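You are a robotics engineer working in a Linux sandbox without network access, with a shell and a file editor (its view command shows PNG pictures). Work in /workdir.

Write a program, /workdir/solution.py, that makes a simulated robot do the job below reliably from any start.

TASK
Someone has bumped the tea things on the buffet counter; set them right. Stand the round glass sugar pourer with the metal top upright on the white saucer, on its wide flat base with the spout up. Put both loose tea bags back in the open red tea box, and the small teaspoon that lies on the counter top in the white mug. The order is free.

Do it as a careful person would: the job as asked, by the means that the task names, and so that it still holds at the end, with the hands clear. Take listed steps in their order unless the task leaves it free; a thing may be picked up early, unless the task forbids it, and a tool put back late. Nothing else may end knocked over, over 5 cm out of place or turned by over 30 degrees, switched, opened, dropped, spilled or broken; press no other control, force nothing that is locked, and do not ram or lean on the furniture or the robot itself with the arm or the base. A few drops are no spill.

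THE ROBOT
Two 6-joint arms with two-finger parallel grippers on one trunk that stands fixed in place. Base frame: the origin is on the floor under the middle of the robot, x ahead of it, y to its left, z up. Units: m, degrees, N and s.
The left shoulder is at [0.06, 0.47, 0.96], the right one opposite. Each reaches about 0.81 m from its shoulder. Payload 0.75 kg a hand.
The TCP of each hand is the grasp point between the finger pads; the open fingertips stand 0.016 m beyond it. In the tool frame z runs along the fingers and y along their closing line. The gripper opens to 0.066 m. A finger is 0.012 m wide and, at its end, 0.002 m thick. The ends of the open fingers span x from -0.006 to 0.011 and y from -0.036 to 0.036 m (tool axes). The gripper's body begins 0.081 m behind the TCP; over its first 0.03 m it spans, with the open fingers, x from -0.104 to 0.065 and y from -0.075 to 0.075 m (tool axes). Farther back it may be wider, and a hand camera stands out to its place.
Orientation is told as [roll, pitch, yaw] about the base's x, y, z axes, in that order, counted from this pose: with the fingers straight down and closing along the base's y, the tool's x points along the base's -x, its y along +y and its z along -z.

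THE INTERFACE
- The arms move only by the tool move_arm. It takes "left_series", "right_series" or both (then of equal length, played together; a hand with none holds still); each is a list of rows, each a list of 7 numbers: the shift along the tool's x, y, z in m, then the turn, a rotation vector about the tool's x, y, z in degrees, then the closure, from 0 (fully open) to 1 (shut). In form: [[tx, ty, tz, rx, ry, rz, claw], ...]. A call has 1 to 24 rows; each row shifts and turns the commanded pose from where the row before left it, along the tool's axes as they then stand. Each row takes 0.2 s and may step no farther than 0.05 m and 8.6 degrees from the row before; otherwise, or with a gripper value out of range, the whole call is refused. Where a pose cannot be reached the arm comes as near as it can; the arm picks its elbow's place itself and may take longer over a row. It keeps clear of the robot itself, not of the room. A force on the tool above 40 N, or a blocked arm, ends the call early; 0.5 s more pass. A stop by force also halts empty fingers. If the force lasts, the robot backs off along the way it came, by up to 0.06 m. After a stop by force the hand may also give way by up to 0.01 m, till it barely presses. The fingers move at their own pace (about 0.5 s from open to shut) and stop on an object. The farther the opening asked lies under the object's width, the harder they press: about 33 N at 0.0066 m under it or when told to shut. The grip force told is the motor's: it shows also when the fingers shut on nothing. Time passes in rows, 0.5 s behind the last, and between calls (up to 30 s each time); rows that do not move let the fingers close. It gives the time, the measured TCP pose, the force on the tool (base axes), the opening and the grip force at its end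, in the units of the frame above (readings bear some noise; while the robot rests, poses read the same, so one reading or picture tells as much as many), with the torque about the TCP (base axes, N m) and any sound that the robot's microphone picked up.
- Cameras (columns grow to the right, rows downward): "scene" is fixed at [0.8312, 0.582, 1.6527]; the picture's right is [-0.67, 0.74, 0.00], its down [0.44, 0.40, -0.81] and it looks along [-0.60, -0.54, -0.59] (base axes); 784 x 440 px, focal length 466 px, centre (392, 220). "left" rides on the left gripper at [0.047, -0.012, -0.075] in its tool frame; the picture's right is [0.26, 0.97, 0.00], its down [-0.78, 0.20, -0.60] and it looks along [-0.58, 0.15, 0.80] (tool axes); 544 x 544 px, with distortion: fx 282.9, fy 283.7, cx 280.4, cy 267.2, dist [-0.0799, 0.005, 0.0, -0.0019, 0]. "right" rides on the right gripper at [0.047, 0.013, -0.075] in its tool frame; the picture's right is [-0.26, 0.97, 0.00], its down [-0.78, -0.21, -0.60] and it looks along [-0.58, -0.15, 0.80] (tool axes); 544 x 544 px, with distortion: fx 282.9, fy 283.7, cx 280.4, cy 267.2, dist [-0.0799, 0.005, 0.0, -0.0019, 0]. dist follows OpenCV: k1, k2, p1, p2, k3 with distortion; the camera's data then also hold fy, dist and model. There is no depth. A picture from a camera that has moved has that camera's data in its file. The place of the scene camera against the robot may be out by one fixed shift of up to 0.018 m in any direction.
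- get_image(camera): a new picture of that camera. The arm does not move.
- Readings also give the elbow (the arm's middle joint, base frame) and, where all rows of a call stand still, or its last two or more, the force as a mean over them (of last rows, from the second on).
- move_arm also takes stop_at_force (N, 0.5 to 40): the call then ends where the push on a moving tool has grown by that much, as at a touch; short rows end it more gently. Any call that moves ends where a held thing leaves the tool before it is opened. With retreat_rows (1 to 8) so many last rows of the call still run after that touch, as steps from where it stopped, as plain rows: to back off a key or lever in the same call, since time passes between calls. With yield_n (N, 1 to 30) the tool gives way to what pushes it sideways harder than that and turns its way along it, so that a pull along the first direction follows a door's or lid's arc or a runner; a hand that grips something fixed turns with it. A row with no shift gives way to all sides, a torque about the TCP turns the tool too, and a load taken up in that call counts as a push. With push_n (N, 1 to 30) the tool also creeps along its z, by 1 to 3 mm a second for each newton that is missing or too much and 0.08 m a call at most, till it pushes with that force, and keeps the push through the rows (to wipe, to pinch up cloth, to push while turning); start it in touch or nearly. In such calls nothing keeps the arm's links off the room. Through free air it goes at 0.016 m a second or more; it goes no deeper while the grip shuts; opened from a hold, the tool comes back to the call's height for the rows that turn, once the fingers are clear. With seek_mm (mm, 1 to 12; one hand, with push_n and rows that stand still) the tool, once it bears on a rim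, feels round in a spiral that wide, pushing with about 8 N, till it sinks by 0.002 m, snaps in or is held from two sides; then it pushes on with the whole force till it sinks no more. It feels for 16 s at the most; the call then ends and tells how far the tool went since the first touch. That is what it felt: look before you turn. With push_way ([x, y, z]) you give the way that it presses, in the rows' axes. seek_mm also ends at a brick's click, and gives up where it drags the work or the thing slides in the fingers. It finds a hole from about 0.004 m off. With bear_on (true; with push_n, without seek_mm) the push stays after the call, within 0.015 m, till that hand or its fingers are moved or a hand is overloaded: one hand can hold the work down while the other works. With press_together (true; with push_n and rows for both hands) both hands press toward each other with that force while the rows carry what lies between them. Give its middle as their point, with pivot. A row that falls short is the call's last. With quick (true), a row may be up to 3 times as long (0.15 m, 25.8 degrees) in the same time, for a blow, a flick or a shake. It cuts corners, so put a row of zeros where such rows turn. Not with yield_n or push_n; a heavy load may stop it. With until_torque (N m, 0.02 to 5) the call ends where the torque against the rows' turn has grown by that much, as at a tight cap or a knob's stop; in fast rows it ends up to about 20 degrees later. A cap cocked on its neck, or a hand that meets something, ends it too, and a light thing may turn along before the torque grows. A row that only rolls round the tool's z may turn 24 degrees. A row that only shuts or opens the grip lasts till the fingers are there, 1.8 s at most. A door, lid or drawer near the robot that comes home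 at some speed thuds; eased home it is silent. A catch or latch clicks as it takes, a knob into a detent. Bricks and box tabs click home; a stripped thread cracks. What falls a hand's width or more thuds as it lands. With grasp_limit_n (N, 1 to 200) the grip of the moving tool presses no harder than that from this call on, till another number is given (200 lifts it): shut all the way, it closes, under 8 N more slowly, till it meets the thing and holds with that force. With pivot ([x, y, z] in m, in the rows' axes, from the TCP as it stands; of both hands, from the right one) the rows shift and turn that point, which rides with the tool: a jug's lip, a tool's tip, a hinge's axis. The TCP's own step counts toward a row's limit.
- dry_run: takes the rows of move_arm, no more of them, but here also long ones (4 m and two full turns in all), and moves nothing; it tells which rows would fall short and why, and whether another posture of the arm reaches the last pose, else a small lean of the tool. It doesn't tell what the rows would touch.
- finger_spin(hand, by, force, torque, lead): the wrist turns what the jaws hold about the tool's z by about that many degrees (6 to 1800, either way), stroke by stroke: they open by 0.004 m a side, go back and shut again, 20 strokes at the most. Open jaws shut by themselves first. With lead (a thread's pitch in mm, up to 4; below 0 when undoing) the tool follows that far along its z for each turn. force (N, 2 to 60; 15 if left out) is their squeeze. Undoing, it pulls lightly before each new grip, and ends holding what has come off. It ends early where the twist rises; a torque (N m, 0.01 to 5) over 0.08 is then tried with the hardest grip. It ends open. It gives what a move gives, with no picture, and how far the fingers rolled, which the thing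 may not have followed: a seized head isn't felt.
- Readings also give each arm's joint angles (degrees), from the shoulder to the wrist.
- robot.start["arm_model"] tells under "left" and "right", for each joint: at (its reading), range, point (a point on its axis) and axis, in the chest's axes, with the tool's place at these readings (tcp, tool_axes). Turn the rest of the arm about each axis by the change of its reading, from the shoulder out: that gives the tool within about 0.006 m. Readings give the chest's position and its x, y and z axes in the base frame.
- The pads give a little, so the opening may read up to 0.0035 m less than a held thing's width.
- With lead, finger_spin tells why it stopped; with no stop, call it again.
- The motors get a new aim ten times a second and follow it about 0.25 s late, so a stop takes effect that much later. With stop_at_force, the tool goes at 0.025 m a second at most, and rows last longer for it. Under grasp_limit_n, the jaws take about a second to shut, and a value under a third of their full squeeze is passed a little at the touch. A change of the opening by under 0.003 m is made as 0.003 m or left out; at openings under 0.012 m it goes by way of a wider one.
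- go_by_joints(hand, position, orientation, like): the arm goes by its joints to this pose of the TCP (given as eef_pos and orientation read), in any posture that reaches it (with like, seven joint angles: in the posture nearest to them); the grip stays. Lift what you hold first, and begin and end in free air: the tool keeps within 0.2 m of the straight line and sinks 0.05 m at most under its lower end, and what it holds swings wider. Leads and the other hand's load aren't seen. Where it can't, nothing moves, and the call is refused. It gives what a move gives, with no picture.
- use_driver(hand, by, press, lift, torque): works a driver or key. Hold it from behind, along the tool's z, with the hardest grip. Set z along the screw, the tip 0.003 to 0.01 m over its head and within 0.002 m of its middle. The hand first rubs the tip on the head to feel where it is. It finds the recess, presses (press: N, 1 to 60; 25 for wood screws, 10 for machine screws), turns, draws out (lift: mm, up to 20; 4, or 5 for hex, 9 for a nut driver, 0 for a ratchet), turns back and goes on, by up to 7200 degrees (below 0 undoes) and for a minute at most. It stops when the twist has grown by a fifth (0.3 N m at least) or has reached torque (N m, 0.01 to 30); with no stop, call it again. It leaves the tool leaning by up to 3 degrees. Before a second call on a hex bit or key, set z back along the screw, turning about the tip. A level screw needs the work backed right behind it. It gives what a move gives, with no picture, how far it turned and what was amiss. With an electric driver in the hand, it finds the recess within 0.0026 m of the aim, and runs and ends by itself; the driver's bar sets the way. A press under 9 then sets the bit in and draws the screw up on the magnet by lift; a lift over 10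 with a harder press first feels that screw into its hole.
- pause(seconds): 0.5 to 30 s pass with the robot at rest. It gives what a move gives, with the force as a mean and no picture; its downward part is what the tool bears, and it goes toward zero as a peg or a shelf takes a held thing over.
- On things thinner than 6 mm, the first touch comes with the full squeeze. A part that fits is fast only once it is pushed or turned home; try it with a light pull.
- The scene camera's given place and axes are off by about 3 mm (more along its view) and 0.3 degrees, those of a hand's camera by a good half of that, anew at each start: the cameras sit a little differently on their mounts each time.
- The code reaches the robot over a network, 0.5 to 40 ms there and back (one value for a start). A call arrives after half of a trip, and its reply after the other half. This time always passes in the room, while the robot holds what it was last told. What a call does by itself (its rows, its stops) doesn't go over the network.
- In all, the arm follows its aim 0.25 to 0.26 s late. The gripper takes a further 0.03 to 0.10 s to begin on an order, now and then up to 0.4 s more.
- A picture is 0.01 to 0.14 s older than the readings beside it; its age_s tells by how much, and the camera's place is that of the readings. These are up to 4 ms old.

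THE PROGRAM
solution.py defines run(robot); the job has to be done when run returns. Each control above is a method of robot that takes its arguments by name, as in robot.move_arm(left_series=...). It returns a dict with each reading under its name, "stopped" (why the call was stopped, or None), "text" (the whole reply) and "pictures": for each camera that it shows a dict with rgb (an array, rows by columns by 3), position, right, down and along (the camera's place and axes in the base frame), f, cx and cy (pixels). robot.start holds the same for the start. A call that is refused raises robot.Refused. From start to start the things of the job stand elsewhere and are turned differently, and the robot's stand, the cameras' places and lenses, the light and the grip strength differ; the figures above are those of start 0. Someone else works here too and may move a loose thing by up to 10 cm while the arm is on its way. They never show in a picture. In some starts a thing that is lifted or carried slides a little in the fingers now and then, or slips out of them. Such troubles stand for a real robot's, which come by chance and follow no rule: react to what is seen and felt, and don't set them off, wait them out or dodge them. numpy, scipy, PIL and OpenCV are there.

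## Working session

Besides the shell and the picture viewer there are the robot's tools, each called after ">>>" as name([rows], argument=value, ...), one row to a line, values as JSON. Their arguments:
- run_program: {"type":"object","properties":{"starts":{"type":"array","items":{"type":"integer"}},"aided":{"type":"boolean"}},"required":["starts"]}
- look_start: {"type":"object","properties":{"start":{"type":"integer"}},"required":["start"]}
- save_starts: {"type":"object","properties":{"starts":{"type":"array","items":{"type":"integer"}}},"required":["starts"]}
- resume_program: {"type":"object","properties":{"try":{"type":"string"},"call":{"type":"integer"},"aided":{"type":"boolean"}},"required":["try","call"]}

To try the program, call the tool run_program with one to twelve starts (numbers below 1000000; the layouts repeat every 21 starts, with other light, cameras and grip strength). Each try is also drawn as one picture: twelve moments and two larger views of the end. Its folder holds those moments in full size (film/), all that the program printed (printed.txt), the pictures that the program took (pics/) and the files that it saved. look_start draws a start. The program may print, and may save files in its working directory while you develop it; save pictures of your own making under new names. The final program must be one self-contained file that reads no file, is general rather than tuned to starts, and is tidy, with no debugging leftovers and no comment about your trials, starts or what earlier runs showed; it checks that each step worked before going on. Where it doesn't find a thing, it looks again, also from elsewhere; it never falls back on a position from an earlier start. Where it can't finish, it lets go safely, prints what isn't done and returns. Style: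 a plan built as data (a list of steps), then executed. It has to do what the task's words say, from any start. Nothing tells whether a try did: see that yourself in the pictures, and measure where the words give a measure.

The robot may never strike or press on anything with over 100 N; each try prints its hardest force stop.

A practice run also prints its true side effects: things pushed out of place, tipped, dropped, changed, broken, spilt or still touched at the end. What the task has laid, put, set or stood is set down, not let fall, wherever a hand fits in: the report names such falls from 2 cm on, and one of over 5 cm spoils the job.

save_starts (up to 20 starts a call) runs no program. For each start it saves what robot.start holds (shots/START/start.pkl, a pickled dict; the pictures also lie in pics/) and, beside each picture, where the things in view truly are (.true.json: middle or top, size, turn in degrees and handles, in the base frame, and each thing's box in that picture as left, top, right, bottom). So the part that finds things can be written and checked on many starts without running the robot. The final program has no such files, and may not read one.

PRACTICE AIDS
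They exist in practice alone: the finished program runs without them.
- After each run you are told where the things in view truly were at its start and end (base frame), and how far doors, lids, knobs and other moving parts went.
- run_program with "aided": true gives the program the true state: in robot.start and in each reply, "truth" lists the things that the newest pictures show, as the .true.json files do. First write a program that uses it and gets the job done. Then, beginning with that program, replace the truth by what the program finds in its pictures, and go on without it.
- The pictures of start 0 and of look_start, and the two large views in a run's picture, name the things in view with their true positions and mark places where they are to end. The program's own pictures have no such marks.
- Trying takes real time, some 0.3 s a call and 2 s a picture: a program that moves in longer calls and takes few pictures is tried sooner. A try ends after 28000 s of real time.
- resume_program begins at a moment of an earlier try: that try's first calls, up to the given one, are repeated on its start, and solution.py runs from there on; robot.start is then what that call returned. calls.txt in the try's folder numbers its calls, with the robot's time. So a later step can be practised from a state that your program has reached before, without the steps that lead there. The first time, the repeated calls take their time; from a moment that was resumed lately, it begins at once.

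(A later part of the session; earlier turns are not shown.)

```bash
cd /workdir && cat src/10_kin.py src/40_shapes.py src/45_find.py
```

```text
# ---------------------------------------------------------------- kinematics

UP = np.array([0.0, 0.0, 1.0])
DOWNWARD = np.diag([-1.0, 1.0, -1.0])      # tool axes at roll = pitch = yaw = 0
UPPER_ARM = np.array([0.05955, 0.0, 0.3])
FOREARM = 0.3
WRIST_TO_TCP = 0.1997
JOINT_LOW = np.array([-170.0, -100.0, 24.0, -150.0, 12.0, -168.0])
JOINT_HIGH = np.array([170.0, 66.0, 172.0, 150.0, 121.0, 168.0])


def unit(v):
    v = np.asarray(v, float)
    return v / np.maximum(np.linalg.norm(v, axis=-1, keepdims=True), 1e-12)


def rot(axis, degrees):
    """Rotation matrices about the x, y or z axis (0, 1, 2), for one angle or an array of them."""
    angle = np.radians(degrees)
    matrix = np.zeros(np.shape(angle) + (3, 3))
    a, b = (axis + 1) % 3, (axis + 2) % 3
    matrix[..., axis, axis] = 1
    matrix[..., a, a] = matrix[..., b, b] = np.cos(angle)
    matrix[..., b, a], matrix[..., a, b] = np.sin(angle), -np.sin(angle)
    return matrix


rot_x, rot_y, rot_z = (functools.partial(rot, axis) for axis in range(3))


def turn(vector):
    """Rotation matrix of a rotation vector (radians)."""
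    return cv2.Rodrigues(np.asarray(vector, float))[0]


def turn_of(matrix):
    """Rotation vector (radians) of a rotation matrix."""
    return Rotation.from_matrix(matrix).as_rotvec()


def bearing(v):
    return np.degrees(np.arctan2(v[..., 1], v[..., 0]))


def angle_between(a, b):
    return math.degrees(math.acos(np.clip(unit(a) @ unit(b), -1, 1)))


class Pose(NamedTuple):
    """A place and axes, or arrays of them."""
    p: np.ndarray
    R: np.ndarray

    def __matmul__(self, other):
        return Pose(self.p + (self.R @ other.p[..., None])[..., 0], self.R @ other.R)

    def inverse(self):
        back = np.swapaxes(self.R, -1, -2)
        return Pose(-(back @ self.p[..., None])[..., 0], back)

    def apply(self, points):
        return np.asarray(points) @ np.swapaxes(self.R, -1, -2) + (self.p[:, None] if self.p.ndim > 1 else self.p)

    def local(self, points):
        return self.inverse().apply(points)

    def pick(self, index):
        return Pose(self.p[index], self.R[index])

    def moved(self, shift):
        return Pose(self.p + shift, self.R)

    def toward(self, other, share):
        return Pose(self.p + (other.p - self.p) * share, self.R @ turn(turn_of(self.R.T @ other.R) * share))

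    def gap(self, other):
        """Distance (m) and angle (degrees) to another pose."""
        return np.linalg.norm(other.p - self.p), math.degrees(np.linalg.norm(turn_of(self.R.T @ other.R)))


class Chain:
    """The six joints of one arm; angles in degrees."""

    def __init__(self, shoulder):
        self.shoulder = np.asarray(shoulder, float)

    def links(self, q):
        """Tool pose, the joints' axes and a point on each axis, for one set of angles or an array of them."""
        q = np.transpose(q)
        waist = rot_z(q[0])
        upper = waist @ rot_y(q[1])
        fore = upper @ rot_y(q[2])
        rolled = fore @ rot_z(q[3])
        tool = rolled @ rot_y(q[4]) @ rot_z(q[5])
        elbow = self.shoulder + upper @ UPPER_ARM
        wrist = elbow + fore[..., 2] * FOREARM
        axes = np.array([waist[..., 2], waist[..., 1], waist[..., 1], fore[..., 2], rolled[..., 1], tool[..., 2]])
        points = np.array(np.broadcast_arrays(self.shoulder, self.shoulder, elbow, wrist, wrist, wrist))
        return Pose(wrist + tool[..., 2] * WRIST_TO_TCP, tool), axes, points

    def pose(self, q):
        return self.links(q)[0]

    def solve(self, pose):
        """Joint angles for tool poses (elbow up, wrist bent down). Out of reach, the elbow's angle is below zero."""
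        wrist = pose.p - pose.R[..., 2] * WRIST_TO_TCP - self.shoulder
        length = np.linalg.norm(UPPER_ARM)
        cosine = ((wrist ** 2).sum(-1) - length ** 2 - FOREARM ** 2) / (2 * length * FOREARM)
        bend = np.arccos(np.clip(cosine, -1, 1))
        crank = math.atan2(UPPER_ARM[0], UPPER_ARM[2])
        lean = (np.arctan2(np.hypot(wrist[..., 0], wrist[..., 1]), wrist[..., 2])
                - np.arctan2(FOREARM * np.sin(bend), length + FOREARM * np.cos(bend)))
        waist, shoulder, elbow = bearing(wrist), np.degrees(lean - crank), np.degrees(bend + crank)
        m = rot_y(-shoulder - elbow) @ rot_z(-waist) @ pose.R
        hand = np.degrees([np.arctan2(m[..., 1, 2], m[..., 0, 2]), np.arccos(np.clip(m[..., 2, 2], -1, 1)),
                           np.arctan2(m[..., 2, 1], -m[..., 2, 0])])
        return np.stack([waist, shoulder, np.where(cosine > 1, 100 * (1 - cosine), elbow), *hand], -1)
# ---------------------------------------------------------------- shapes of the things

COUNTER = 0.9
LEVEL = Pose(np.zeros(3), np.eye(3))
SAUCER_RADIUS, SAUCER_WELL = 0.075, 0.007
MUG_HEIGHT, MUG_FLOOR = 0.095, 0.007
BOX_HEIGHT, BOX_FLOOR = 0.078, 0.012
POURER_END = 0.0675
MUG_EAR = np.array([[0.044, 0, 0.075], [0.056, 0, 0.077], [0.066, 0, 0.07], [0.071, 0, 0.056]])
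SPOON_BACK = np.array([[-0.07, 0, 0.0015], [-0.03, 0, 0.005], [0.024, 0, 0.012]])
SPOON_HANDLE = np.array([[0.024, 0.002, 0.013], [-0.07, 0.005, 0.001], [-0.07, -0.005, 0.001], [0.024, -0.002, 0.013]])


class Edge(NamedTuple):
    """A line on a thing with more of a tone on its left (sign 1), on its right (-1) or on either side (0)."""
    line: np.ndarray
    tone: tuple
    sign: int
    weight: float = 1.0


def ring(radius, z, count=32):
    angles = np.linspace(0, 2 * np.pi, count + 1)
    return np.c_[radius * np.cos(angles), radius * np.sin(angles), np.full(count + 1, z)]


def rectangle(half_x, half_y, z):
    return np.array([[half_x * i, half_y * j, z] for i, j in ((1, 1), (-1, 1), (-1, -1), (1, -1), (1, 1))])


def elements(line, spacing):
    """Middles and steps of short equal pieces of a line."""
    length = np.r_[0, np.cumsum(np.linalg.norm(np.diff(line, axis=0), axis=1))]
    marks = np.linspace(0, length[-1], max(1, round(length[-1] / spacing)) + 1)
    ends = np.array([np.interp(marks, length, axis) for axis in line.T]).T
    return (ends[1:] + ends[:-1]) / 2, np.diff(ends, axis=0)


def skin(*lines):
    """Points that cover the surface between each line and the next."""
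    hoops = [a + (b - a) * share for a, b in zip(lines, lines[1:])
             for share in np.linspace(0, 1, 2 + int(np.linalg.norm(b - a, axis=1).max() / 0.002))]
    return np.concatenate([elements(hoop, 0.002)[0] for hoop in hoops])


def silhouette(eye, *lines):
    """The outline, counter-clockwise, of the convex hull of some lines as seen from a place."""
    corners = np.concatenate(lines)
    back = unit(eye - corners.mean(0))
    right = unit(np.cross(np.eye(3)[np.abs(back).argmin()], back))
    local = (corners - eye) @ np.array([right, np.cross(back, right), -back]).T
    hull = cv2.convexHull((local[:, :2] / local[:, 2:]).astype(np.float32), returnPoints=False).ravel()
    return corners[np.r_[hull, hull[0]]]


def saucer_edges(eye):
    rim = ring(0.0753, 0.0204)
    return [Edge(rim, PALE, 1), Edge(rim, BRIGHT, 1)]


def mug_edges(eye):
    rim = ring(0.04, MUG_HEIGHT)
    return [Edge(ring(0.036, MUG_HEIGHT), BRIGHT, -1, 2.0), Edge(rim, BRIGHT, 1),
            Edge(silhouette(eye, rim, ring(0.038, 0.003)), PALE, 1)]


def ear_edges(eye):
    """The two sides of the top of the mug's handle."""
    side = 0.0065 * unit(np.cross(eye - MUG_EAR, np.gradient(MUG_EAR, axis=0)))
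    return [Edge(line, *look) for line in (MUG_EAR - side, (MUG_EAR + side)[::-1])
            for look in ((PALE, 1), (BRIGHT, 1, 0.5), (BRIGHT, 0))]


def box_edges(eye):
    rim = rectangle(0.0635, 0.025, BOX_HEIGHT)
    outline = silhouette(eye, rim, rectangle(0.066, 0.0327, 0.035), rectangle(0.066, 0.0327, 0))
    walls = [outline[k:k + 2] for k in range(len(outline) - 1) if outline[k:k + 2, 2].min() < BOX_HEIGHT]
    return [Edge(rim, PALE, 1, 2.0), Edge(outline, BRIGHT, -1)] + [Edge(wall, PALE, -1) for wall in walls]


def bag_edges(eye):
    outer, inner = rectangle(0.028, 0.022, 0.0063), rectangle(0.0215, 0.0155, 0.008)
    return [Edge(outer, PALE, 1), Edge(outer, BRIGHT, 1), Edge(inner, PALE, -1), Edge(inner, BRIGHT, -1)]


def spoon_bowl(size, z, count=16):
    return ring(size, z, count) * [0.0225, 0.0145, 1] + [0.0475, 0, 0]


def spoon_edges(eye):
    return [Edge(line, *look) for line in (spoon_bowl(1.08, 0.008), SPOON_HANDLE)
            for look in ((BRIGHT, -1), (PALE, 1), (BRIGHT, 0))]


def sugar_and_cap(eye):
    return (silhouette(eye, ring(0.0293, -0.0615), ring(0.0265, 0.021)),
            silhouette(eye, ring(0.026, 0.049), ring(0.026, 0.06), ring(0.012, POURER_END)))


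def pourer_edges(eye):
    sugar, cap = sugar_and_cap(eye)
    return [Edge(sugar, PALE, 1), Edge(sugar, BRIGHT, 1), Edge(cap, BRIGHT, 0, 0.5), Edge(cap, PALE, 0, 0.5)]


def upright_pourer_edges(eye):
    sugar, cap = sugar_and_cap(eye)
    return [Edge(cap, BRIGHT, 0), Edge(cap, BRIGHT, -1, 0.4), Edge(cap, PALE, 0, 0.5),
            Edge(sugar, BRIGHT, 0, 0.4), Edge(sugar, PALE, 0, 0.4)]


class Shape(NamedTuple):
    """How a thing looks and rests."""
    edges: callable
    parts: tuple        # surface points of its nearly convex parts
    rest: Pose          # its pose when it rests at the origin
    symmetry: int       # the turn after which it looks the same; 0 if round
    level: float        # the height of its clearest edges
    grain: float        # the size of its details
    enough: float       # the least match that counts as seeing it


SAUCER = Shape(saucer_edges, (skin(ring(0, SAUCER_WELL), ring(0.034, SAUCER_WELL), ring(SAUCER_RADIUS, 0.02)),),
               LEVEL, 0, 0.02, 0.004, 0.3)
MUG = Shape(mug_edges, (skin(ring(0.036, MUG_HEIGHT), ring(0.04, MUG_HEIGHT), ring(0.039, 0)),
                        skin(*(np.r_[MUG_EAR * 1.08, [[0.04, 0, 0.02]]] + [0, y, 0] for y in (-0.007, 0.007)))),
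            LEVEL, 0, MUG_HEIGHT, 0.003, 0.24)
BOX = Shape(box_edges, (skin(rectangle(0.0635, 0.025, BOX_HEIGHT), rectangle(0.069, 0.033, BOX_HEIGHT),
                             rectangle(0.069, 0.033, 0)),),
            LEVEL, 180, BOX_HEIGHT, 0.004, 0.22)
BAG = Shape(bag_edges, (skin(rectangle(0.006, 0, 0.01), rectangle(0.028, 0.022, 0.008), rectangle(0.028, 0.022, 0)),),
            LEVEL, 180, 0.008, 0.002, 0.25)
SPOON = Shape(spoon_edges, (skin(SPOON_BACK + [0, 0.004, 0], SPOON_BACK - [0, 0.004, 0]),
                            skin(spoon_bowl(0, 0), spoon_bowl(1, 0.012))),
              LEVEL, 360, 0.007, 0.003, 0.15)
POURER = Shape(pourer_edges, (skin(ring(0, -POURER_END), ring(0.034, -POURER_END), ring(0.029, 0.02), ring(0.026, 0.05),
                                   ring(0.026, 0.061), ring(0, 0.07)),),
               Pose(UP * 0.031, rot_y(93)), 360, 0.035, 0.005, 0.24)
UPRIGHT_POURER = Shape(upright_pourer_edges, POURER.parts, LEVEL.moved(UP * POURER_END), 0, 0.125, 0.003, 0.16)
# ---------------------------------------------------------------- finding things

class Find(NamedTuple):
    score: float
    pose: Pose


SCORE = operator.attrgetter("score")


def match(shape, pose, views, changes, grain):
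    """How well the pictures show a thing at a pose, for each of some small changes (shift, turn) of it."""
    turns = Rotation.from_rotvec(changes[:, 3:]).as_matrix()
    total, weight, expected = np.zeros(len(changes)), 0.0, 1e-9
    for view in views:
        distance = np.linalg.norm(view.pose.p - pose.p)
        nearness = min(0.3 / distance, 2.0) ** 2
        edges = shape.edges(pose.local(view.pose.p))
        pieces = [elements(edge.line, 0.007) for edge in edges]
        owner = np.repeat(np.arange(len(edges)), [len(middles) for middles, _ in pieces])
        middles, runs = (np.concatenate(part) @ pose.R.T for part in zip(*pieces))
        shares = np.array([edge.weight for edge in edges])[owner] * np.linalg.norm(runs, axis=1)
        expected = shares.sum()
        pixels = view.project(pose.p + middles)
        seen = view.sees(pixels)
        if seen.sum() < 8:
            continue
        along = unit(view.project(pose.p + middles + 0.1 * runs) - pixels)
        spots = view.project(pose.p + changes[:, None, :3] + middles @ turns.transpose(0, 2, 1))
        for k, edge in enumerate(edges):
            mine = seen & (owner == k)
            if not mine.any():
                continue
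            rise = sample(view.edges(edge.tone, grain * view.focal[0] / distance), spots[:, mine])
            across = rise[..., 0] * along[mine, 1] - rise[..., 1] * along[mine, 0]
            fit = edge.sign * across if edge.sign else np.abs(across) - np.abs((rise * along[mine]).sum(-1))
            total += nearness * (fit @ shares[mine])
        weight += nearness * shares[seen].sum()
    return total / (weight + 0.25 * expected)


def refine(shape, pose, views, spread, fineness=0.001, rounds=6):
    """The best fit near a pose; spread is how far to search in x, y, z (m) and about them (degrees)."""
    random = np.random.default_rng(0)
    spread = np.r_[spread[:3], np.radians(spread[3:])]
    for k, grain in enumerate(np.geomspace(max(shape.grain, fineness), fineness, rounds)):
        changes = np.r_[np.zeros((1, 6)), random.normal(size=(90, 6)) * spread * 0.62 ** k]
        change = changes[np.argsort(-match(shape, pose, views, changes, grain))[:4]].mean(0)
        pose = Pose(pose.p + change[:3], turn(change[3:]) @ pose.R)
    return Find(match(shape, pose, views, np.zeros((1, 6)), 0.0015)[0], pose)


def proposals(shape, views, low, high, count, floor):
    """Likely resting poses of a thing in a rectangle, from the edges that the views agree on at its level."""
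    cell, border = shape.grain * 0.7, 0.09
    xs, ys = (np.arange(a - border, b + border, cell) for a, b in zip(low, high))
    plane = np.stack(np.broadcast_arrays(xs, ys[:, None], floor + shape.level), -1)
    fields, weight = {BRIGHT: 0, PALE: 0}, 0.3
    for view in views:
        pixels = view.project(plane)
        rays = view.pose.p - plane
        distance = np.linalg.norm(rays, axis=-1)
        seen = view.sees(pixels)
        share = np.float32(seen * np.minimum(0.3 / distance, 1.5) * np.clip(rays[..., 2] / distance, 0, 1) ** 2)
        weight = weight + share
        for tone in fields:
            top = sample(cv2.GaussianBlur(view.tone(tone), (0, 0), 1.0), pixels)
            fields[tone] = fields[tone] + steps(top, seen, shape.grain / cell) * share[..., None]
    rests = [Pose(np.zeros(3), rot_z(yaw)) @ shape.rest for yaw in np.arange(0, max(shape.symmetry, 1), 7.5)]
    half, scores = round(border / cell), []
    for rest in rests:
        stencils = {tone: np.zeros((2 * half + 1, 2 * half + 1, 2), np.float32) for tone in fields}
        for edge in shape.edges(rest.local(10 * UP)):
            middles, runs = elements(rest.apply(edge.line), cell)
            column, row = (np.round(middles[:, :2] / cell).astype(int) + half).T
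            np.add.at(stencils[edge.tone], (row, column), edge.sign * edge.weight * np.c_[-runs[:, 1], runs[:, 0]])
        scores.append(sum(cv2.filter2D(fields[tone][..., k] / weight, -1, stencils[tone][..., k])
                          for tone in fields for k in (0, 1))[half:-half, half:-half])
    scores = np.array(scores)
    peaks = np.argwhere(scores == ndimage.maximum_filter(scores, (9, 9, 9), mode="wrap"))
    peaks = peaks[np.argsort(-scores[tuple(peaks.T)])[:count]]
    return [rests[k].moved([xs[column + half], ys[row + half], floor]) for k, row, column in peaks]


def standing_places(shape, views, low, high, count, floor):
    """Likely poses of a tall round thing in a rectangle, from trying it everywhere."""
    shifts = np.pad(np.mgrid[-4:5, -4:5].reshape(2, -1).T * 0.006, ((0, 0), (0, 4)))
    finds = []
    for place in itertools.product(*(np.arange(a + 0.024, b + 0.024, 0.054) for a, b in zip(low, high)), [floor]):
        scores = match(shape, shape.rest.moved(place), views, shifts, shape.grain)
        finds.append(Find(scores.max(), shape.rest.moved(place + shifts[scores.argmax(), :3])))
    return [find.pose for find in sorted(finds, key=SCORE)[-count:]]


def nearby(shape, pose, views, distance=0.004):
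    """The best fit of a resting thing within about a distance of a pose."""
    return refine(shape, pose, views, [distance, distance, 0, 0, 0, 1100 * distance * bool(shape.symmetry)], rounds=7)


def search(shape, views, low, high, count, floor=COUNTER):
    """Fits of a resting thing in a rectangle."""
    propose = standing_places if shape is UPRIGHT_POURER else proposals
    return [nearby(shape, pose, views) for pose in propose(shape, views, low, high, count, floor)]


def spoon_in(mug, view):
    """The spoon as it leans in the mug, from the clearest straight edge that runs over the rim to the inside."""
    yaws, skews = np.mgrid[0:360:1.5, -39:40:2].reshape(2, -1)
    crossings = Pose(mug.p + rot_z(yaws) @ [-0.036, 0, MUG_HEIGHT], rot_z(yaws + skews))
    pixels = view.project(crossings.apply(np.linspace([-0.02, 0, 0], [0.03, 0, 0], 30)))
    along = unit(pixels[:, -1:] - pixels[:, :1])
    rise = sample(view.edges(BRIGHT, 1), pixels)
    across = rise[..., 0] * along[..., 1] - rise[..., 1] * along[..., 0]
    scores = np.percentile(np.abs(across) - np.abs((rise * along).sum(-1)), 30, axis=1)
    leaning = Pose(crossings.p[scores.argmax()], rot_z(yaws[scores.argmax()]) @ rot_y(66))
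    return Find(scores.max(), leaning @ LEVEL.moved([0.026, 0, -0.005]))


def landmark(shape, pose, views):
    """The height of a thing's middle, and where each view that shows the thing well has that point."""
    middle = pose.p * [1, 1, 0] + UP * (pose.p[2] - shape.rest.p[2] + shape.level)
    spots = {}
    for view in views:
        outline = pose.apply(np.concatenate([edge.line for edge in shape.edges(pose.local(view.pose.p))]))
        if view.sees(view.project(outline)).mean() > 0.8:
            find = refine(shape, pose, [view], [0.003, 0.003, 0, 0, 0, 0], rounds=8)
            if find.score > 0.2:
                local = view.pose.local(middle + find.pose.p - pose.p)
                spots[view] = local[:2] / local[2]
    return middle[2], spots


def with_ear(mug, views):
    """The mug's pose, turned so that its handle lies where the views show it."""
    ear = MUG._replace(edges=ear_edges)
    poses = [Pose(mug.p, rot_z(yaw)) for yaw in range(0, 360, 4)]
    return max(poses, key=lambda pose: match(ear, pose, views, np.zeros((1, 6)), 0.002)[0])
```

```bash
cd /workdir && cat src/20_cal.py; cat rec.py; cat build.sh sm.sh n.sh; cat dry.py
```

```text
# ---------------------------------------------------------------- cameras

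BRIGHT, PALE = (1 / 3, 1 / 3, 1 / 3), (-2.0, 0.8, 1.2)      # tones: weights of log red, green and blue


def sample(image, pixels):
    """An image's values at any array of pixels; zero outside it."""
    flat = pixels.reshape(-1, 2).astype(np.float32)
    grid = np.pad(flat, ((0, -len(flat) % 512), (0, 0))).reshape(-1, 512, 2)
    values = cv2.remap(image, grid, None, cv2.INTER_LINEAR).reshape((-1,) + image.shape[2:])
    return values[:len(flat)].reshape(pixels.shape[:-1] + image.shape[2:])


def steps(image, valid, blur):
    """Direction and strength (0 to 1) of an image's edges, without those of the border of its valid part."""
    valid = valid.astype(np.float32)
    smooth = cv2.GaussianBlur(image * valid, (0, 0), blur) / (cv2.GaussianBlur(valid, (0, 0), blur) + 1e-6)
    rise = np.stack(np.gradient(smooth)[::-1], -1) * (2.5 * blur)
    return rise * (valid / (np.linalg.norm(rise, axis=-1) + 0.15))[..., None]


class View:
    """One picture with its lens. `pose` is the camera's best known place."""

    def __init__(self, picture):
        self.rgb = np.ascontiguousarray(picture["rgb"])
        self.focal = np.array([picture["f"], picture.get("fy", picture["f"])], float)
        self.centre = np.array([picture["cx"], picture["cy"]], float)
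        self.dist = np.array(picture.get("dist", np.zeros(5)), float)
        axes = np.array([picture["right"], picture["down"], picture["along"]], float).T
        self.pose = Pose(np.array(picture["position"], float), Rotation.from_matrix(axes).as_matrix())
        self.free = np.ones(self.rgb.shape[:2], bool)
        self.cache = {}

    def project(self, points):
        """Pixels of points of the base frame; far outside the picture for those out of sight."""
        local = self.pose.local(points)
        depth = np.maximum(local[..., 2], 1e-4)
        x, y = local[..., 0] / depth, local[..., 1] / depth
        k1, k2, p1, p2, k3 = self.dist
        r2 = np.minimum(x * x + y * y, 3.0)
        gain = 1 + r2 * (k1 + r2 * (k2 + r2 * k3))
        u = x * gain + 2 * p1 * x * y + p2 * (r2 + 2 * x * x)
        v = y * gain + p1 * (r2 + 2 * y * y) + 2 * p2 * x * y
        pixels = np.stack([u, v], -1) * self.focal + self.centre
        return np.where((r2 < 3.0)[..., None], pixels, -1000.0)

    def tone(self, weights):
        return np.log(self.rgb + np.float32(6)) @ np.float32(weights)

    def edges(self, tone, blur):
        key = (tone, round(2 * math.log2(np.clip(blur, 1, 12))))
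        if key not in self.cache:
            self.cache[key] = steps(self.tone(tone), self.free, 2 ** (key[1] / 2))
        return self.cache[key]

    def sees(self, pixels):
        return sample(self.free.view(np.uint8), pixels) > 0

    def covered(self, parts, margin):
        """Mask of the picture's part that some convex sets of points cover, widened by some pixels."""
        mask = np.zeros(self.free.shape, np.uint8)
        for points in parts:
            pixels = self.project(points)
            pixels = pixels[pixels[:, 0] > -900].astype(np.int32)
            if len(pixels):
                cv2.fillConvexPoly(mask, cv2.convexHull(pixels), 1)
        return cv2.dilate(mask, cv2.getStructuringElement(cv2.MORPH_ELLIPSE, (2 * margin + 1,) * 2)) > 0

    def straighten(self, pixels):
        """Pixels as undistorted x/z and y/z of the camera's frame."""
        matrix = np.array([[self.focal[0], 0, self.centre[0]], [0, self.focal[1], self.centre[1]], [0, 0, 1]])
        pixels = np.asarray(pixels, float).reshape(-1, 1, 2)
        return cv2.undistortPointsIter(pixels, matrix, self.dist, None, None, (3, 20, 1e-8)).reshape(-1, 2)


class Calibration:
    """Finds each arm's joint offsets and its camera's seat by a bundle adjustment of the hand pictures."""

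    OFFSET_SPREAD = np.r_[np.radians([1.2, 0.7, 0.7, 4.0, 2.5, 4.0]), [0.002] * 3, np.radians([0.25] * 3)]
    VIEW_SPREAD = np.r_[[0.0004] * 3, np.radians([0.08] * 3)]

    def __init__(self, chains):
        self.chains = chains
        self.errors = {side: np.zeros(12) for side in chains}
        self.sift = cv2.SIFT_create(nfeatures=1500, contrastThreshold=0.015)
        self.views, self.features, self.pairs = [], [], []
        self.landmarks = []

    def joint_offsets(self, side):
        return np.degrees(self.errors[side][:6])

    def camera(self, view):
        """The camera's pose for a hand view, and its derivative by the arm's twelve errors."""
        error = self.errors[view.side]
        tool, axes, points = self.chains[view.side].links(view.joints + np.degrees(error[:6]))
        pose = tool @ Pose(view.mount.p + error[6:9], turn(error[9:]) @ view.mount.R)
        slope = np.zeros((6, 12))
        slope[:3, :6], slope[3:, :6] = np.cross(axes, pose.p - points).T, axes.T
        slope[:3, 6:9] = slope[3:, 9:] = tool.R
        return pose, slope

    def add(self, view):
        grey = cv2.cvtColor(view.rgb, cv2.COLOR_RGB2GRAY)
        keys, marks = self.sift.detectAndCompute(grey, view.free.astype(np.uint8))
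        if len(keys) < 20:
            return
        spots = view.straighten([key.pt for key in keys])
        marks = np.sqrt(marks / marks.sum(1, keepdims=True))
        for other, (other_spots, other_marks) in enumerate(self.features):
            likeness = marks @ other_marks.T
            best = likeness.argmax(1)
            second, first = np.partition(likeness, -2, axis=1)[:, -2:].T
            mine = np.flatnonzero((1 - first < 0.6 * (1 - second)) & (likeness.argmax(0)[best] == np.arange(len(best))))
            if len(mine) < 14:
                continue
            inliers = cv2.findEssentialMat(spots[mine], other_spots[best[mine]], np.eye(3), cv2.RANSAC, 0.999,
                                           1.0 / view.focal[0])[1]
            if inliers is not None and inliers.sum() >= 14:
                self.pairs += [((len(self.views), i), (other, best[i])) for i in mine[inliers.ravel() > 0]]
        self.views.append(view)
        self.features.append((spots, marks))

    def sightings(self):
        """For all matched features: index of the view, index of the point, place in the picture."""
        group = {}
        for a, b in self.pairs:
            merged = group.get(a, {a}) | group.get(b, {b})
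            if len({view for view, _ in merged}) == len(merged):
                group.update(dict.fromkeys(merged, merged))
        tracks = sorted({tuple(sorted(track)) for track in group.values()})
        rows = [(view, k, *self.features[view][0][i]) for k, track in enumerate(tracks) for view, i in track]
        rows += [(self.views.index(view), k, *spot) for k, (_, spots) in enumerate(self.landmarks, len(tracks))
                 for view, spot in spots.items()]
        rows = np.array(rows).reshape(-1, 4)
        heights = np.r_[np.zeros(len(tracks)), [height for height, _ in self.landmarks]]
        return rows[:, 0].astype(int), rows[:, 1].astype(int), rows[:, 2:], heights

    def solve(self):
        """Adjust the errors and the views' poses; returns the number of well matched features of each arm."""
        seen_in, point_of, spots, heights = self.sightings()
        if len(spots) < 100:
            return dict.fromkeys(self.chains, 0)
        count, sides, focal = len(self.views), list(self.chains), self.views[0].focal[0]
        weight = 1 / np.r_[np.tile(self.OFFSET_SPREAD, len(sides)), np.tile(self.VIEW_SPREAD, count)] ** 2
        state = np.r_[np.concatenate([self.errors[side] for side in sides]), np.zeros(6 * count)]
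        shared = 12 * len(sides)

        def total(values, index):
            sums = np.zeros((index.max() + 1,) + values.shape[1:])
            np.add.at(sums, index, values)
            return sums

        def place_views():
            slopes = np.zeros((count, 6, len(state)))
            for k, side in enumerate(sides):
                self.errors[side] = state[12 * k:12 * k + 12].copy()
            for k, view in enumerate(self.views):
                first = 12 * sides.index(view.side)
                pose, slopes[k, :, first:first + 12] = self.camera(view)
                slopes[k, :, shared + 6 * k:shared + 6 * k + 6] = np.eye(6)
                own = state[shared + 6 * k:shared + 6 * k + 6]
                view.pose = Pose(pose.p + own[:3], turn(own[3:]) @ pose.R)
            return (np.array([v.pose.p for v in self.views])[seen_in],
                    np.array([v.pose.R for v in self.views])[seen_in], slopes.reshape(6 * count, -1))

        def stack(rows):
            return rows.reshape(-1, rows.shape[-1])

        known = heights > 0
        trust = np.ones(len(spots))
        for scale in np.r_[np.geomspace(5 if self.landmarks else 30, 0.6, 12), [0.6] * 4]:
            eyes, axes, slopes = place_views()
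            rays = unit(np.einsum("nij,nj->ni", axes, np.c_[spots, np.ones(len(spots))]))
            across = (np.eye(3) - rays[:, :, None] * rays[:, None, :]) * (trust + 1e-3)[:, None, None]
            points = np.linalg.solve(total(across, point_of) + 1e-9 * np.eye(3),
                                     total(across @ eyes[:, :, None], point_of))[:, :, 0]
            reach = points[point_of] - eyes
            local = np.einsum("nji,nj->ni", axes, reach)
            depth = np.maximum(local[:, 2], 0.05)
            expected = local[:, :2] / depth[:, None]
            miss = (expected - spots) * focal
            trust = (local[:, 2] > 0.05) / (1 + (miss ** 2).sum(1) / scale ** 2)
            by_local = np.concatenate([np.broadcast_to(np.eye(2), (len(spots), 2, 2)), -expected[:, :, None]], 2)
            root = np.sqrt(trust) / scale * np.where(known[point_of], 1.5, 0.6)
            by_point = by_local @ axes.transpose(0, 2, 1) * (root * focal / depth)[:, None, None]
            by_view = np.zeros((len(spots), 2, count, 6))
            by_view[np.arange(len(spots)), :, seen_in] = np.concatenate(
                [-by_point, np.cross(by_point, reach[:, None, :])], 2)
            rest = np.concatenate([by_view.reshape(len(spots), 2, -1), (miss * root[:, None])[:, :, None]], 2)
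            by_height = (known[:, None] * UP / 0.001)[:, None, :]
            off_height = np.zeros((len(points), 1, rest.shape[2]))
            off_height[:, 0, -1] = by_height[:, 0, 2] * (points[:, 2] - heights)
            back, lift = by_point.transpose(0, 2, 1), by_height.transpose(0, 2, 1)
            absorbed = np.linalg.solve(total(back @ by_point, point_of) + lift @ by_height + 1e-3 * np.eye(3),
                                       total(back @ rest, point_of) + lift @ off_height)
            rest = np.r_[stack(rest - by_point @ absorbed[point_of]), stack(off_height - by_height @ absorbed)]
            normal = rest.T @ rest
            state -= np.linalg.solve(slopes.T @ normal[:-1, :-1] @ slopes + np.diag(weight),
                                     slopes.T @ normal[:-1, -1] + weight * state)
        place_views()
        side_of = np.array([view.side for view in self.views])[seen_in]
        return {side: int((trust[side_of == side] > 0.4).sum()) for side in sides}


# ---- development recorder
import pickle as _pickle, time as _time
NOTE=[]
def note(*a):
    NOTE.append(' '.join(str(np.round(x,4)) if isinstance(x,(np.ndarray,float)) else str(x) for x in a)); open('notes.txt','a').write(NOTE[-1]+'\n')
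class Rec:
    def __init__(s,robot): s._r=robot; s.start=robot.start; s.Refused=robot.Refused; s.log=[('start',{},robot.start)]
    def __getattr__(s,n):
        def f(**k):
            r=getattr(s._r,n)(**k); s.log.append((n,k,slim(r,len(s.log))))
            if r.get('stopped'): note('  STOPPED call',len(s.log)-1,r['stopped'])
            extra=[l for l in r['text'].split('\n') if l and not l.startswith(('time','left_','right_','chest','taken','left joints','right joints'))]
            if extra: note('  TEXT',len(s.log)-1,extra)
            watch(r,len(s.log)-1)
            return r
        return f
def slim(r,call):
    if not r.get('pictures'): return r
    P={}
    for c,p in r['pictures'].items():
        name=f'im_{call}_{c}.bin'; P[c]=dict(p,rgb=name)
        if not NOSAVE: open(name,'wb').write(cv2.imencode('.png',np.ascontiguousarray(p['rgb']))[1].tobytes())
    return dict(r,pictures=P)
NOSAVE=False
WHERE={}
def watch(r,call):
    for t in r.get('truth') or []:
        if t['name']=='tea bag' or 'centre' not in t: continue
        c=np.array(t['centre']); o=WHERE.get((t['name'])); 
        if sum(u['name']==t['name'] for u in r['truth'])>1: continue
        if o is not None and np.linalg.norm(c-o)>.012 and t['name'] in ('saucer','mug','tea box','sugar pourer','teaspoon') and abs(c[2]-o[2])<.003 and c[2]<.96: note('  MOVED',t['name'],((c-o)*1000).round(),'call',call)
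        WHERE[t['name']]=c
def spy(tag,tr,view=None):
    T=[t for t in (REC.log[-1][2].get('truth') or []) if t['name'] in tr.thing.name]
    if not T: return note('  ',tag,'not in view',tr.arm.opening)
    t=min(T,key=lambda t:np.linalg.norm(np.array(t['centre'])-(tr.arm.tool.p if tr.hold is not None else tr.target.pose.p)))
    c=np.array(t['centre'])
    if tr.hold is None: note('  ',tag,'off target',((c-next((np.array(u['centre']) for u in REC.log[-1][2]['truth'] if u['name']==tr.target.name!='mug'),tr.target.pose.p))*1000).round(),'tilt',t.get('tilt'),'call',len(REC.log)-1)
    else: note('  ',tag,'true-expected',((c-(tr.arm.tool@tr.hold).p)*1000).round(),'tilt',t.get('tilt'),'op',tr.arm.opening)
LAG=[]
_send=Arm.send
def _s(self,commands,still=0,**k):
    before=self.reading.copy(); a0=self.aim.copy(); commands=list(commands); _send(self,commands,still,**k)
    if commands: LAG.append((self.side,before,a0,np.array(commands),self.reading.copy(),still,self.opening,self.trim.copy(),len(REC.log)-1))
Arm.send=_s
_run=run
def run(robot):
    global REC
    np.set_printoptions(precision=4,suppress=True,linewidth=200)
    REC=R=Rec(robot)
    try: _run(R)
    finally:
        _pickle.dump(R.log,open('log.pkl','wb')); _pickle.dump(LAG,open('lag.pkl','wb')); import resource; note('rss',resource.getrusage(0).ru_maxrss//1000,'cpu',int(_time.process_time())); open('notes.txt','w').write('\n'.join(NOTE)+'\n')
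#!/bin/bash
# build.sh [exp.py] : dev build with recorder
cd /workdir; (for f in src/*.py $1; do cat $f; echo; echo; done; cat rec.py) > solution.py
#!/bin/bash
# sm.sh 020 [grep pattern]
for d in /workdir/runs/$1_start*; do echo "== $(basename $d)"; sed -n '/^put the\|^stand/,$p' $d/notes.txt | grep -v TEXT | grep -E "${2:-TROUBLE|STOP|after|route|viewp}" | cut -c1-150; done
#!/bin/bash
# n.sh 022 1070 from to
sed -n "/$3/,/$4/p" /workdir/runs/$1_start$2/notes.txt | grep -v "TEXT" | sed 's/the commanded pose is now.*//; s/(the readings are.*//; s/array//; s/  */ /g' | cut -c1-150
"""dry.py N..: the whole job kinematically on layout N with perception bypassed."""
import sys,runpy,pickle,os,glob,mock,numpy as np,time
for n in sys.argv[1:]:
    S=runpy.run_path('/workdir/solution.py'); S=S['run'].__globals__; J=S['Job']; S['NOSAVE']=True
    import u7
    V,DD,th,C,h=u7.setup(int(n)+100 if int(n)<100 else int(n))
    def survey(s,v):
        w=s.world
        if w.corner is not None: return
        bags=iter(('first tea bag','second tea bag'))
        for t in th: w.things[next(bags) if t.name=='tea bag' else t.name].pose=S['Pose'](*t.pose)
        w.corner,w.clutter=S['Pose'](*C),h
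        for k,a in s.arms.items(): a.offsets=np.degrees(DD['errors'][k][:6]); a.synchronise()
        for st in S['PLAN']:
            if os.environ.get('ONLY','') not in st.thing:
                w.things[st.thing].done=True
                if 'pourer' not in st.thing: w.things[st.thing].pose=None
    J.survey=survey; S['World'].find=lambda s,*a,**k:True; J.confirm=lambda *a:True
    S['World'].sightings=lambda *a:[]; S['spoon_in']=lambda m,v:S['Find'](float(os.environ.get('SC',1)),S['Pose'](m.p+[0,0,.075],S['rot_y'](90))); S['nearby']=lambda s,p,*a:S['Find'](1,p)
    S['Transfer'].holding=lambda s:s.hold is not None; S['spy']=lambda *a:None
    osh=S['Arm'].shut
    def shut(s,f): osh(s,f); s.opening=.054 if f in(6,20) else .005; s.claw=1-s.opening/.066
    S['Arm'].shut=shut
    log=pickle.load(open('/workdir/runs/019_start28/log.pkl','rb')); d=f'/tmp/mock{n}'; os.makedirs(d,exist_ok=True); os.chdir(d); t0=time.time()
    try: S['run'](mock.Mock(S,log,0,True))
    finally:
        os.chdir('/workdir'); keep=os.environ.get('G','plan|release|swing|TROUBLE|FAULT|route|viewpoint|free|escape|rror').split('|')
        print(f'== {n} {time.time()-t0:.0f}s\n'+'\n'.join(l for l in open(d+'/notes.txt').read().split('\n') if any(k in l for k in keep)),flush=True)
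```

```bash
cd /workdir && ls runs | tr '\n' ' '; df -h . | tail -1; for d in runs/019_* runs/020_* runs/021_* runs/022_*; do [ -f $d/notes.txt ] && echo "== $d" && grep -E "Pourer|swing|(lifted|above|set) true.*op 0.05|after off.*|^  set \[.* 0.05" $d/notes.txt | awk '/Pourer/{p=1} p' | sed 's/  */ /g' | cut -c1-130 | tail -8; done
```

```text
003_start0 004_start0 004_start6 004_start7 005_start0 006_start0 007_start0 008_start0 009_start0 010_start0 011_start0 012_start21 012_start22 012_start23 012_start24 012_start25 012_start26 012_start27 012_start28 012_start29 012_start30 012_start31 013_start32 013_start33 013_start34 013_start35 013_start36 013_start37 013_start38 013_start39 013_start40 013_start41 014_start28 014_start31 015_start28 015_start31 016_start28 017_start28 018_start28 019_start28 019_start31 020_start21 020_start22 020_start23 020_start24 020_start29 020_start30 021_start42 021_start45 021_start56 021_start58 022_start1055 022_start1058 022_start1059 022_start1064 022_start1067 022_start1070 /dev/vda        252G  4.4G   77G   6% /
== runs/019_start28
== runs/019_start31
 plan left PourerToSaucer 1.0242 [ 0.0477 31.6068 -0.3439 0.0123 74.0035 180. ] [-94.9219 -11.651 ]
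== runs/020_start21
== runs/020_start23
 plan right PourerToSaucer 5.3 [ 0.046 -1.727 -24.591 0.009 -44.283 0. ] [121.832 -59.354]
 swing 2.1266 [ 0.0183 -0.0268 0.0134 -59.0353]
 lifted true-expected [-6. -3. -5.] tilt 7 op 0.0532
 above true-expected [-5. -3. -5.] tilt 5 op 0.0532
 set [-2.8 3.2 3.3] 0.0532 [6.5 4.7 7.9]
 set true-expected [-5. -5. -5.] tilt 3 op 0.0532
 after off target [-9. 2. 74.] tilt 0 call 159
== runs/020_start24
 plan right PourerToSaucer 12.3 [ 0.047 -19.26 -21.158 0.003 -7.656 0. ] [ 64.314 -40.124]
 plan left PourerToSaucer 49.1 [ 0.043 27.851 -33.037 0.004 3.746 180. ] [-82.816 -38.281]
 swing 1.6499 [ 0.0296 -0.0192 0.0056 -40.5237]
== runs/020_start29
 plan right PourerToSaucer 11.7 [ 0.043 -8.875 -34.948 0.003 84.399 0. ] [ 41.655 -29.723]
 plan left PourerToSaucer 232.5 [ 0.047 29.513 -47.99 0.003 70.246 180. ] [-58.41 -47.499]
 swing 1.5072 [ 0.0354 -0.0212 0.0061 -29.7067]
 lifted true-expected [ 5. 3. -10.] tilt 1 op 0.0531
 above true-expected [ 3. 6. -10.] tilt 1 op 0.0531
 set [ 1. -0.1 5.7] 0.0535 [ 9.9 4. 15.1]
 set true-expected [ 2. 4. -8.] tilt 1 op 0.0535
 after off target [ 4. 2. 74.] tilt 0 call 153
== runs/020_start30
 plan right PourerToSaucer 6.8 [ 0.047 -0.238 -29.17 0.008 58.17 180. ] [-118.696 55.112]
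 plan left PourerToSaucer 33.6 [ 0.056 51.05 -26.555 0.003 -29.936 180. ] [-79.116 -43.2 ]
 swing 9.7647 [ 0.0498 -0.0097 -0.047 46.5779]
 above true-expected [-5. -5. -3.] tilt 5 op 0.0524
 set [-0.1 0.3 5.3] 0.0524 [2.1 2.7 6.8]
 set true-expected [-6. -5. -3.] tilt 4 op 0.0524
== runs/021_start42
 plan right PourerToSaucer 6.5 [ 0.043 -16.656 -12.711 0.007 27.561 0. ] 0
 swing 0.7543 [ 0.0228 -0.0009 -0.0042 -30.0038 -5.4322] elbow [58, 55, 56, 55, 56, 59]
 lifted true-expected [ 7. 5. -7.] tilt 6 op 0.0532
 above true-expected [ 7. 3. -6.] tilt 4 op 0.0532
 set [-0.1 1.3 6.4] 0.0532 [14.6 21.3 7.6]
 set true-expected [ 6. 2. -6.] tilt 3 op 0.0532
 after off target [ 5. 9. 74.] tilt 0 call 153
== runs/021_start45
 plan right PourerToSaucer 18.3 [ 0.047 -23.442 -23.792 0.003 57.554 0. ] 0
 plan left PourerToSaucer 52.1 [ 0.052 27.908 -38.99 0.003 19.413 180. ] 0
 swing 2.7717 [ 0.0295 -0.0172 -0.0056 -40.0764 -21.8912] elbow [49, 48, 48, 50, 56, 64]
 lifted true-expected [-6. 2. -3.] tilt 7 op 0.0532
 above true-expected [-8. 1. -3.] tilt 7 op 0.0532
 set [-0.5 -0.3 5.5] 0.0532 [19.1 21.1 4.6]
 set true-expected [-8. 1. -3.] tilt 6 op 0.0532
 after off target [-9. -2. 76.] tilt 4 call 143
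== runs/021_start56
 after off target [ 84. -67. 67.] tilt 0 call 247
 plan right PourerToSaucer 1.6 [ 0.047 -41.674 0.224 0.013 25.946 0. ] 0
 swing 0.8384 [ 0.008 -0.0024 -0.0092 -40.0042 -2.2807] elbow [63, 62, 60, 59, 58, 56]
 lifted true-expected [ 2. 4. -0.] tilt 2 op 0.0536
 above true-expected [ 2. 4. -0.] tilt 2 op 0.0536
 set [ 0.3 -0.8 0.4] 0.0539 [20. 27.5 0. ]
 set true-expected [2. 4. 0.] tilt 1 op 0.0539
 after off target [ 2. 2. 74.] tilt 0 call 312
== runs/021_start58
 plan right PourerToSaucer 1.1 [ 0.047 -30.63 -0.533 0.013 19.78 180. ] 0
 swing 0.6385 [ 0.008 -0.0107 -0.0044 35.0054 -1.0208] elbow [64, 63, 64, 65, 66, 67]
 lifted true-expected [ 2. -5. 0.] tilt 4 op 0.0532
 above true-expected [ 3. -3. 0.] tilt 2 op 0.0532
 above true-expected [ 3. -4. -6.] tilt 2 op 0.0532
 set [1.9 0.3 6.4] 0.0532 [15.3 23. 6. ]
 set true-expected [ 1. -4. -7.] tilt 1 op 0.0532
 after off target [ 3. -4. 74.] tilt 0 call 355
== runs/022_start1055
 plan right PourerToSaucer 6.2 [ 0.047 -4.398 -28.798 0.008 79.206 0. ] 0
 swing 1.8868 [ 0.0144 -0.0271 -0.0043 -44.2793 -22.4949] elbow [55, 55, 53, 53, 60, 73]
 lifted true-expected [ 3. 11. -12.] tilt 2 op 0.053
 above true-expected [ 0. 8. -13.] tilt 0 op 0.053
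 set [0.9 2.5 9.4] 0.0534 [ 8.9 3.9 11.3]
 set true-expected [ -0. 5. -10.] tilt 0 op 0.0534
 after off target [ 1. 1. 64.] tilt 0 call 210
== runs/022_start1058
 plan right PourerToSaucer 12.6 [ 0.043 -8.094 -34.87 0.003 34.487 0. ] 0
 plan left PourerToSaucer 479.2 [ 0.046 36.689 -47.911 0.003 -12.023 180. ] 0
 swing 2.0558 [ 0.0382 -0.0319 0.0052 -30.1682 -6.4657] elbow [62, 63, 59, 55, 55, 63]
 lifted true-expected [-1. -8. -8.] tilt 13 op 0.0532
 above true-expected [ 3. -6. -8.] tilt 14 op 0.0532
 set [1.7 3.9 9.9] 0.0535 [ 9.2 5.8 12.5]
 set true-expected [ 2. -9. -4.] tilt 16 op 0.0535
 after off target [ 4. -16. 67.] tilt 7 call 149
== runs/022_start1059
 plan left PourerToSaucer 49.3 [ 0.056 50.236 -30.616 0.003 9.375 180. ] 0
 swing 2.2816 [ 0.0168 -0.0301 -0.0003 -47.2893 -41.2875] elbow [58, 59, 53, 53, 63, 76]
 lifted true-expected [ -1. -5. -13.] tilt 2 op 0.0532
 above true-expected [ 0. -5. -12.] tilt 1 op 0.0532
 set [ 1.3 1.8 10.8] 0.0533 [-3.2 -4.3 3.4]
 set true-expected [ -1. -7. -12.] tilt 0 op 0.0533
 after off target [ 0. 0. 64.] tilt 0 call 256
 after off target [ 7. -8. 65.] tilt 58 call 304
== runs/022_start1064
 after off target [17. 0. 67.] tilt 60 call 345
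 plan left PourerToSaucer 1.9 [ 0.047 -47.895 0.018 0.013 -37.404 0. ] 0
 swing 0.8614 [ 0.0081 -0.009 0.0044 -45.0737 -0.4995] elbow [63, 62, 60, 59, 57, 55]
 lifted true-expected [ 1. 5. -0.] tilt 4 op 0.0536
 above true-expected [1. 5. 1.] tilt 5 op 0.0534
 set [0. 0.3 3. ] 0.0538 [ 2.1 -2.9 4.2]
 set true-expected [2. 5. 0.] tilt 5 op 0.0538
 after off target [-7. 4. 64.] tilt 0 call 376
== runs/022_start1067
 swing 2.9808 [ 0.0241 -0.0345 -0.011 -54.9329 -39.7887] elbow [52, 55, 51, 53, 64, 76]
 lifted true-expected [-5. -6. -8.] tilt 1 op 0.0532
 above true-expected [ -2. -6. -13.] tilt 1 op 0.0532
 set [ 0.7 -0.9 12.3] 0.0532 [21.2 19.4 2.6]
 set true-expected [ -2. -7. -13.] tilt 1 op 0.0532
 after off target [ 1. -3. 64.] tilt 0 call 317
 after off target [ 4. 2. -28.] tilt None call 343
 after off target [ 4. 2. -28.] tilt None call 385
== runs/022_start1070
 plan right PourerToSaucer 19.3 [ 0.043 -37.775 -30.687 0.004 62.91 180. ] 1
 plan left PourerToSaucer 89.3 [ 0.056 23.535 -42.465 0.003 -41.524 180. ] 1
 swing 4.5148 [ 0.0367 -0.0277 -0.0268 50.0272 -42.7341] elbow [45, 50, 48, 50, 57, 66]
 lifted true-expected [ 3. 6. -8.] tilt 2 op 0.0532
 above true-expected [-1. 8. -8.] tilt 7 op 0.0532
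 set [0.1 3.2 9.4] 0.0532 [9.5 6.4 6.2]
 set true-expected [-1. 5. -8.] tilt 5 op 0.0532
 after off target [ 0. 11. 66.] tilt 4 call 116
```

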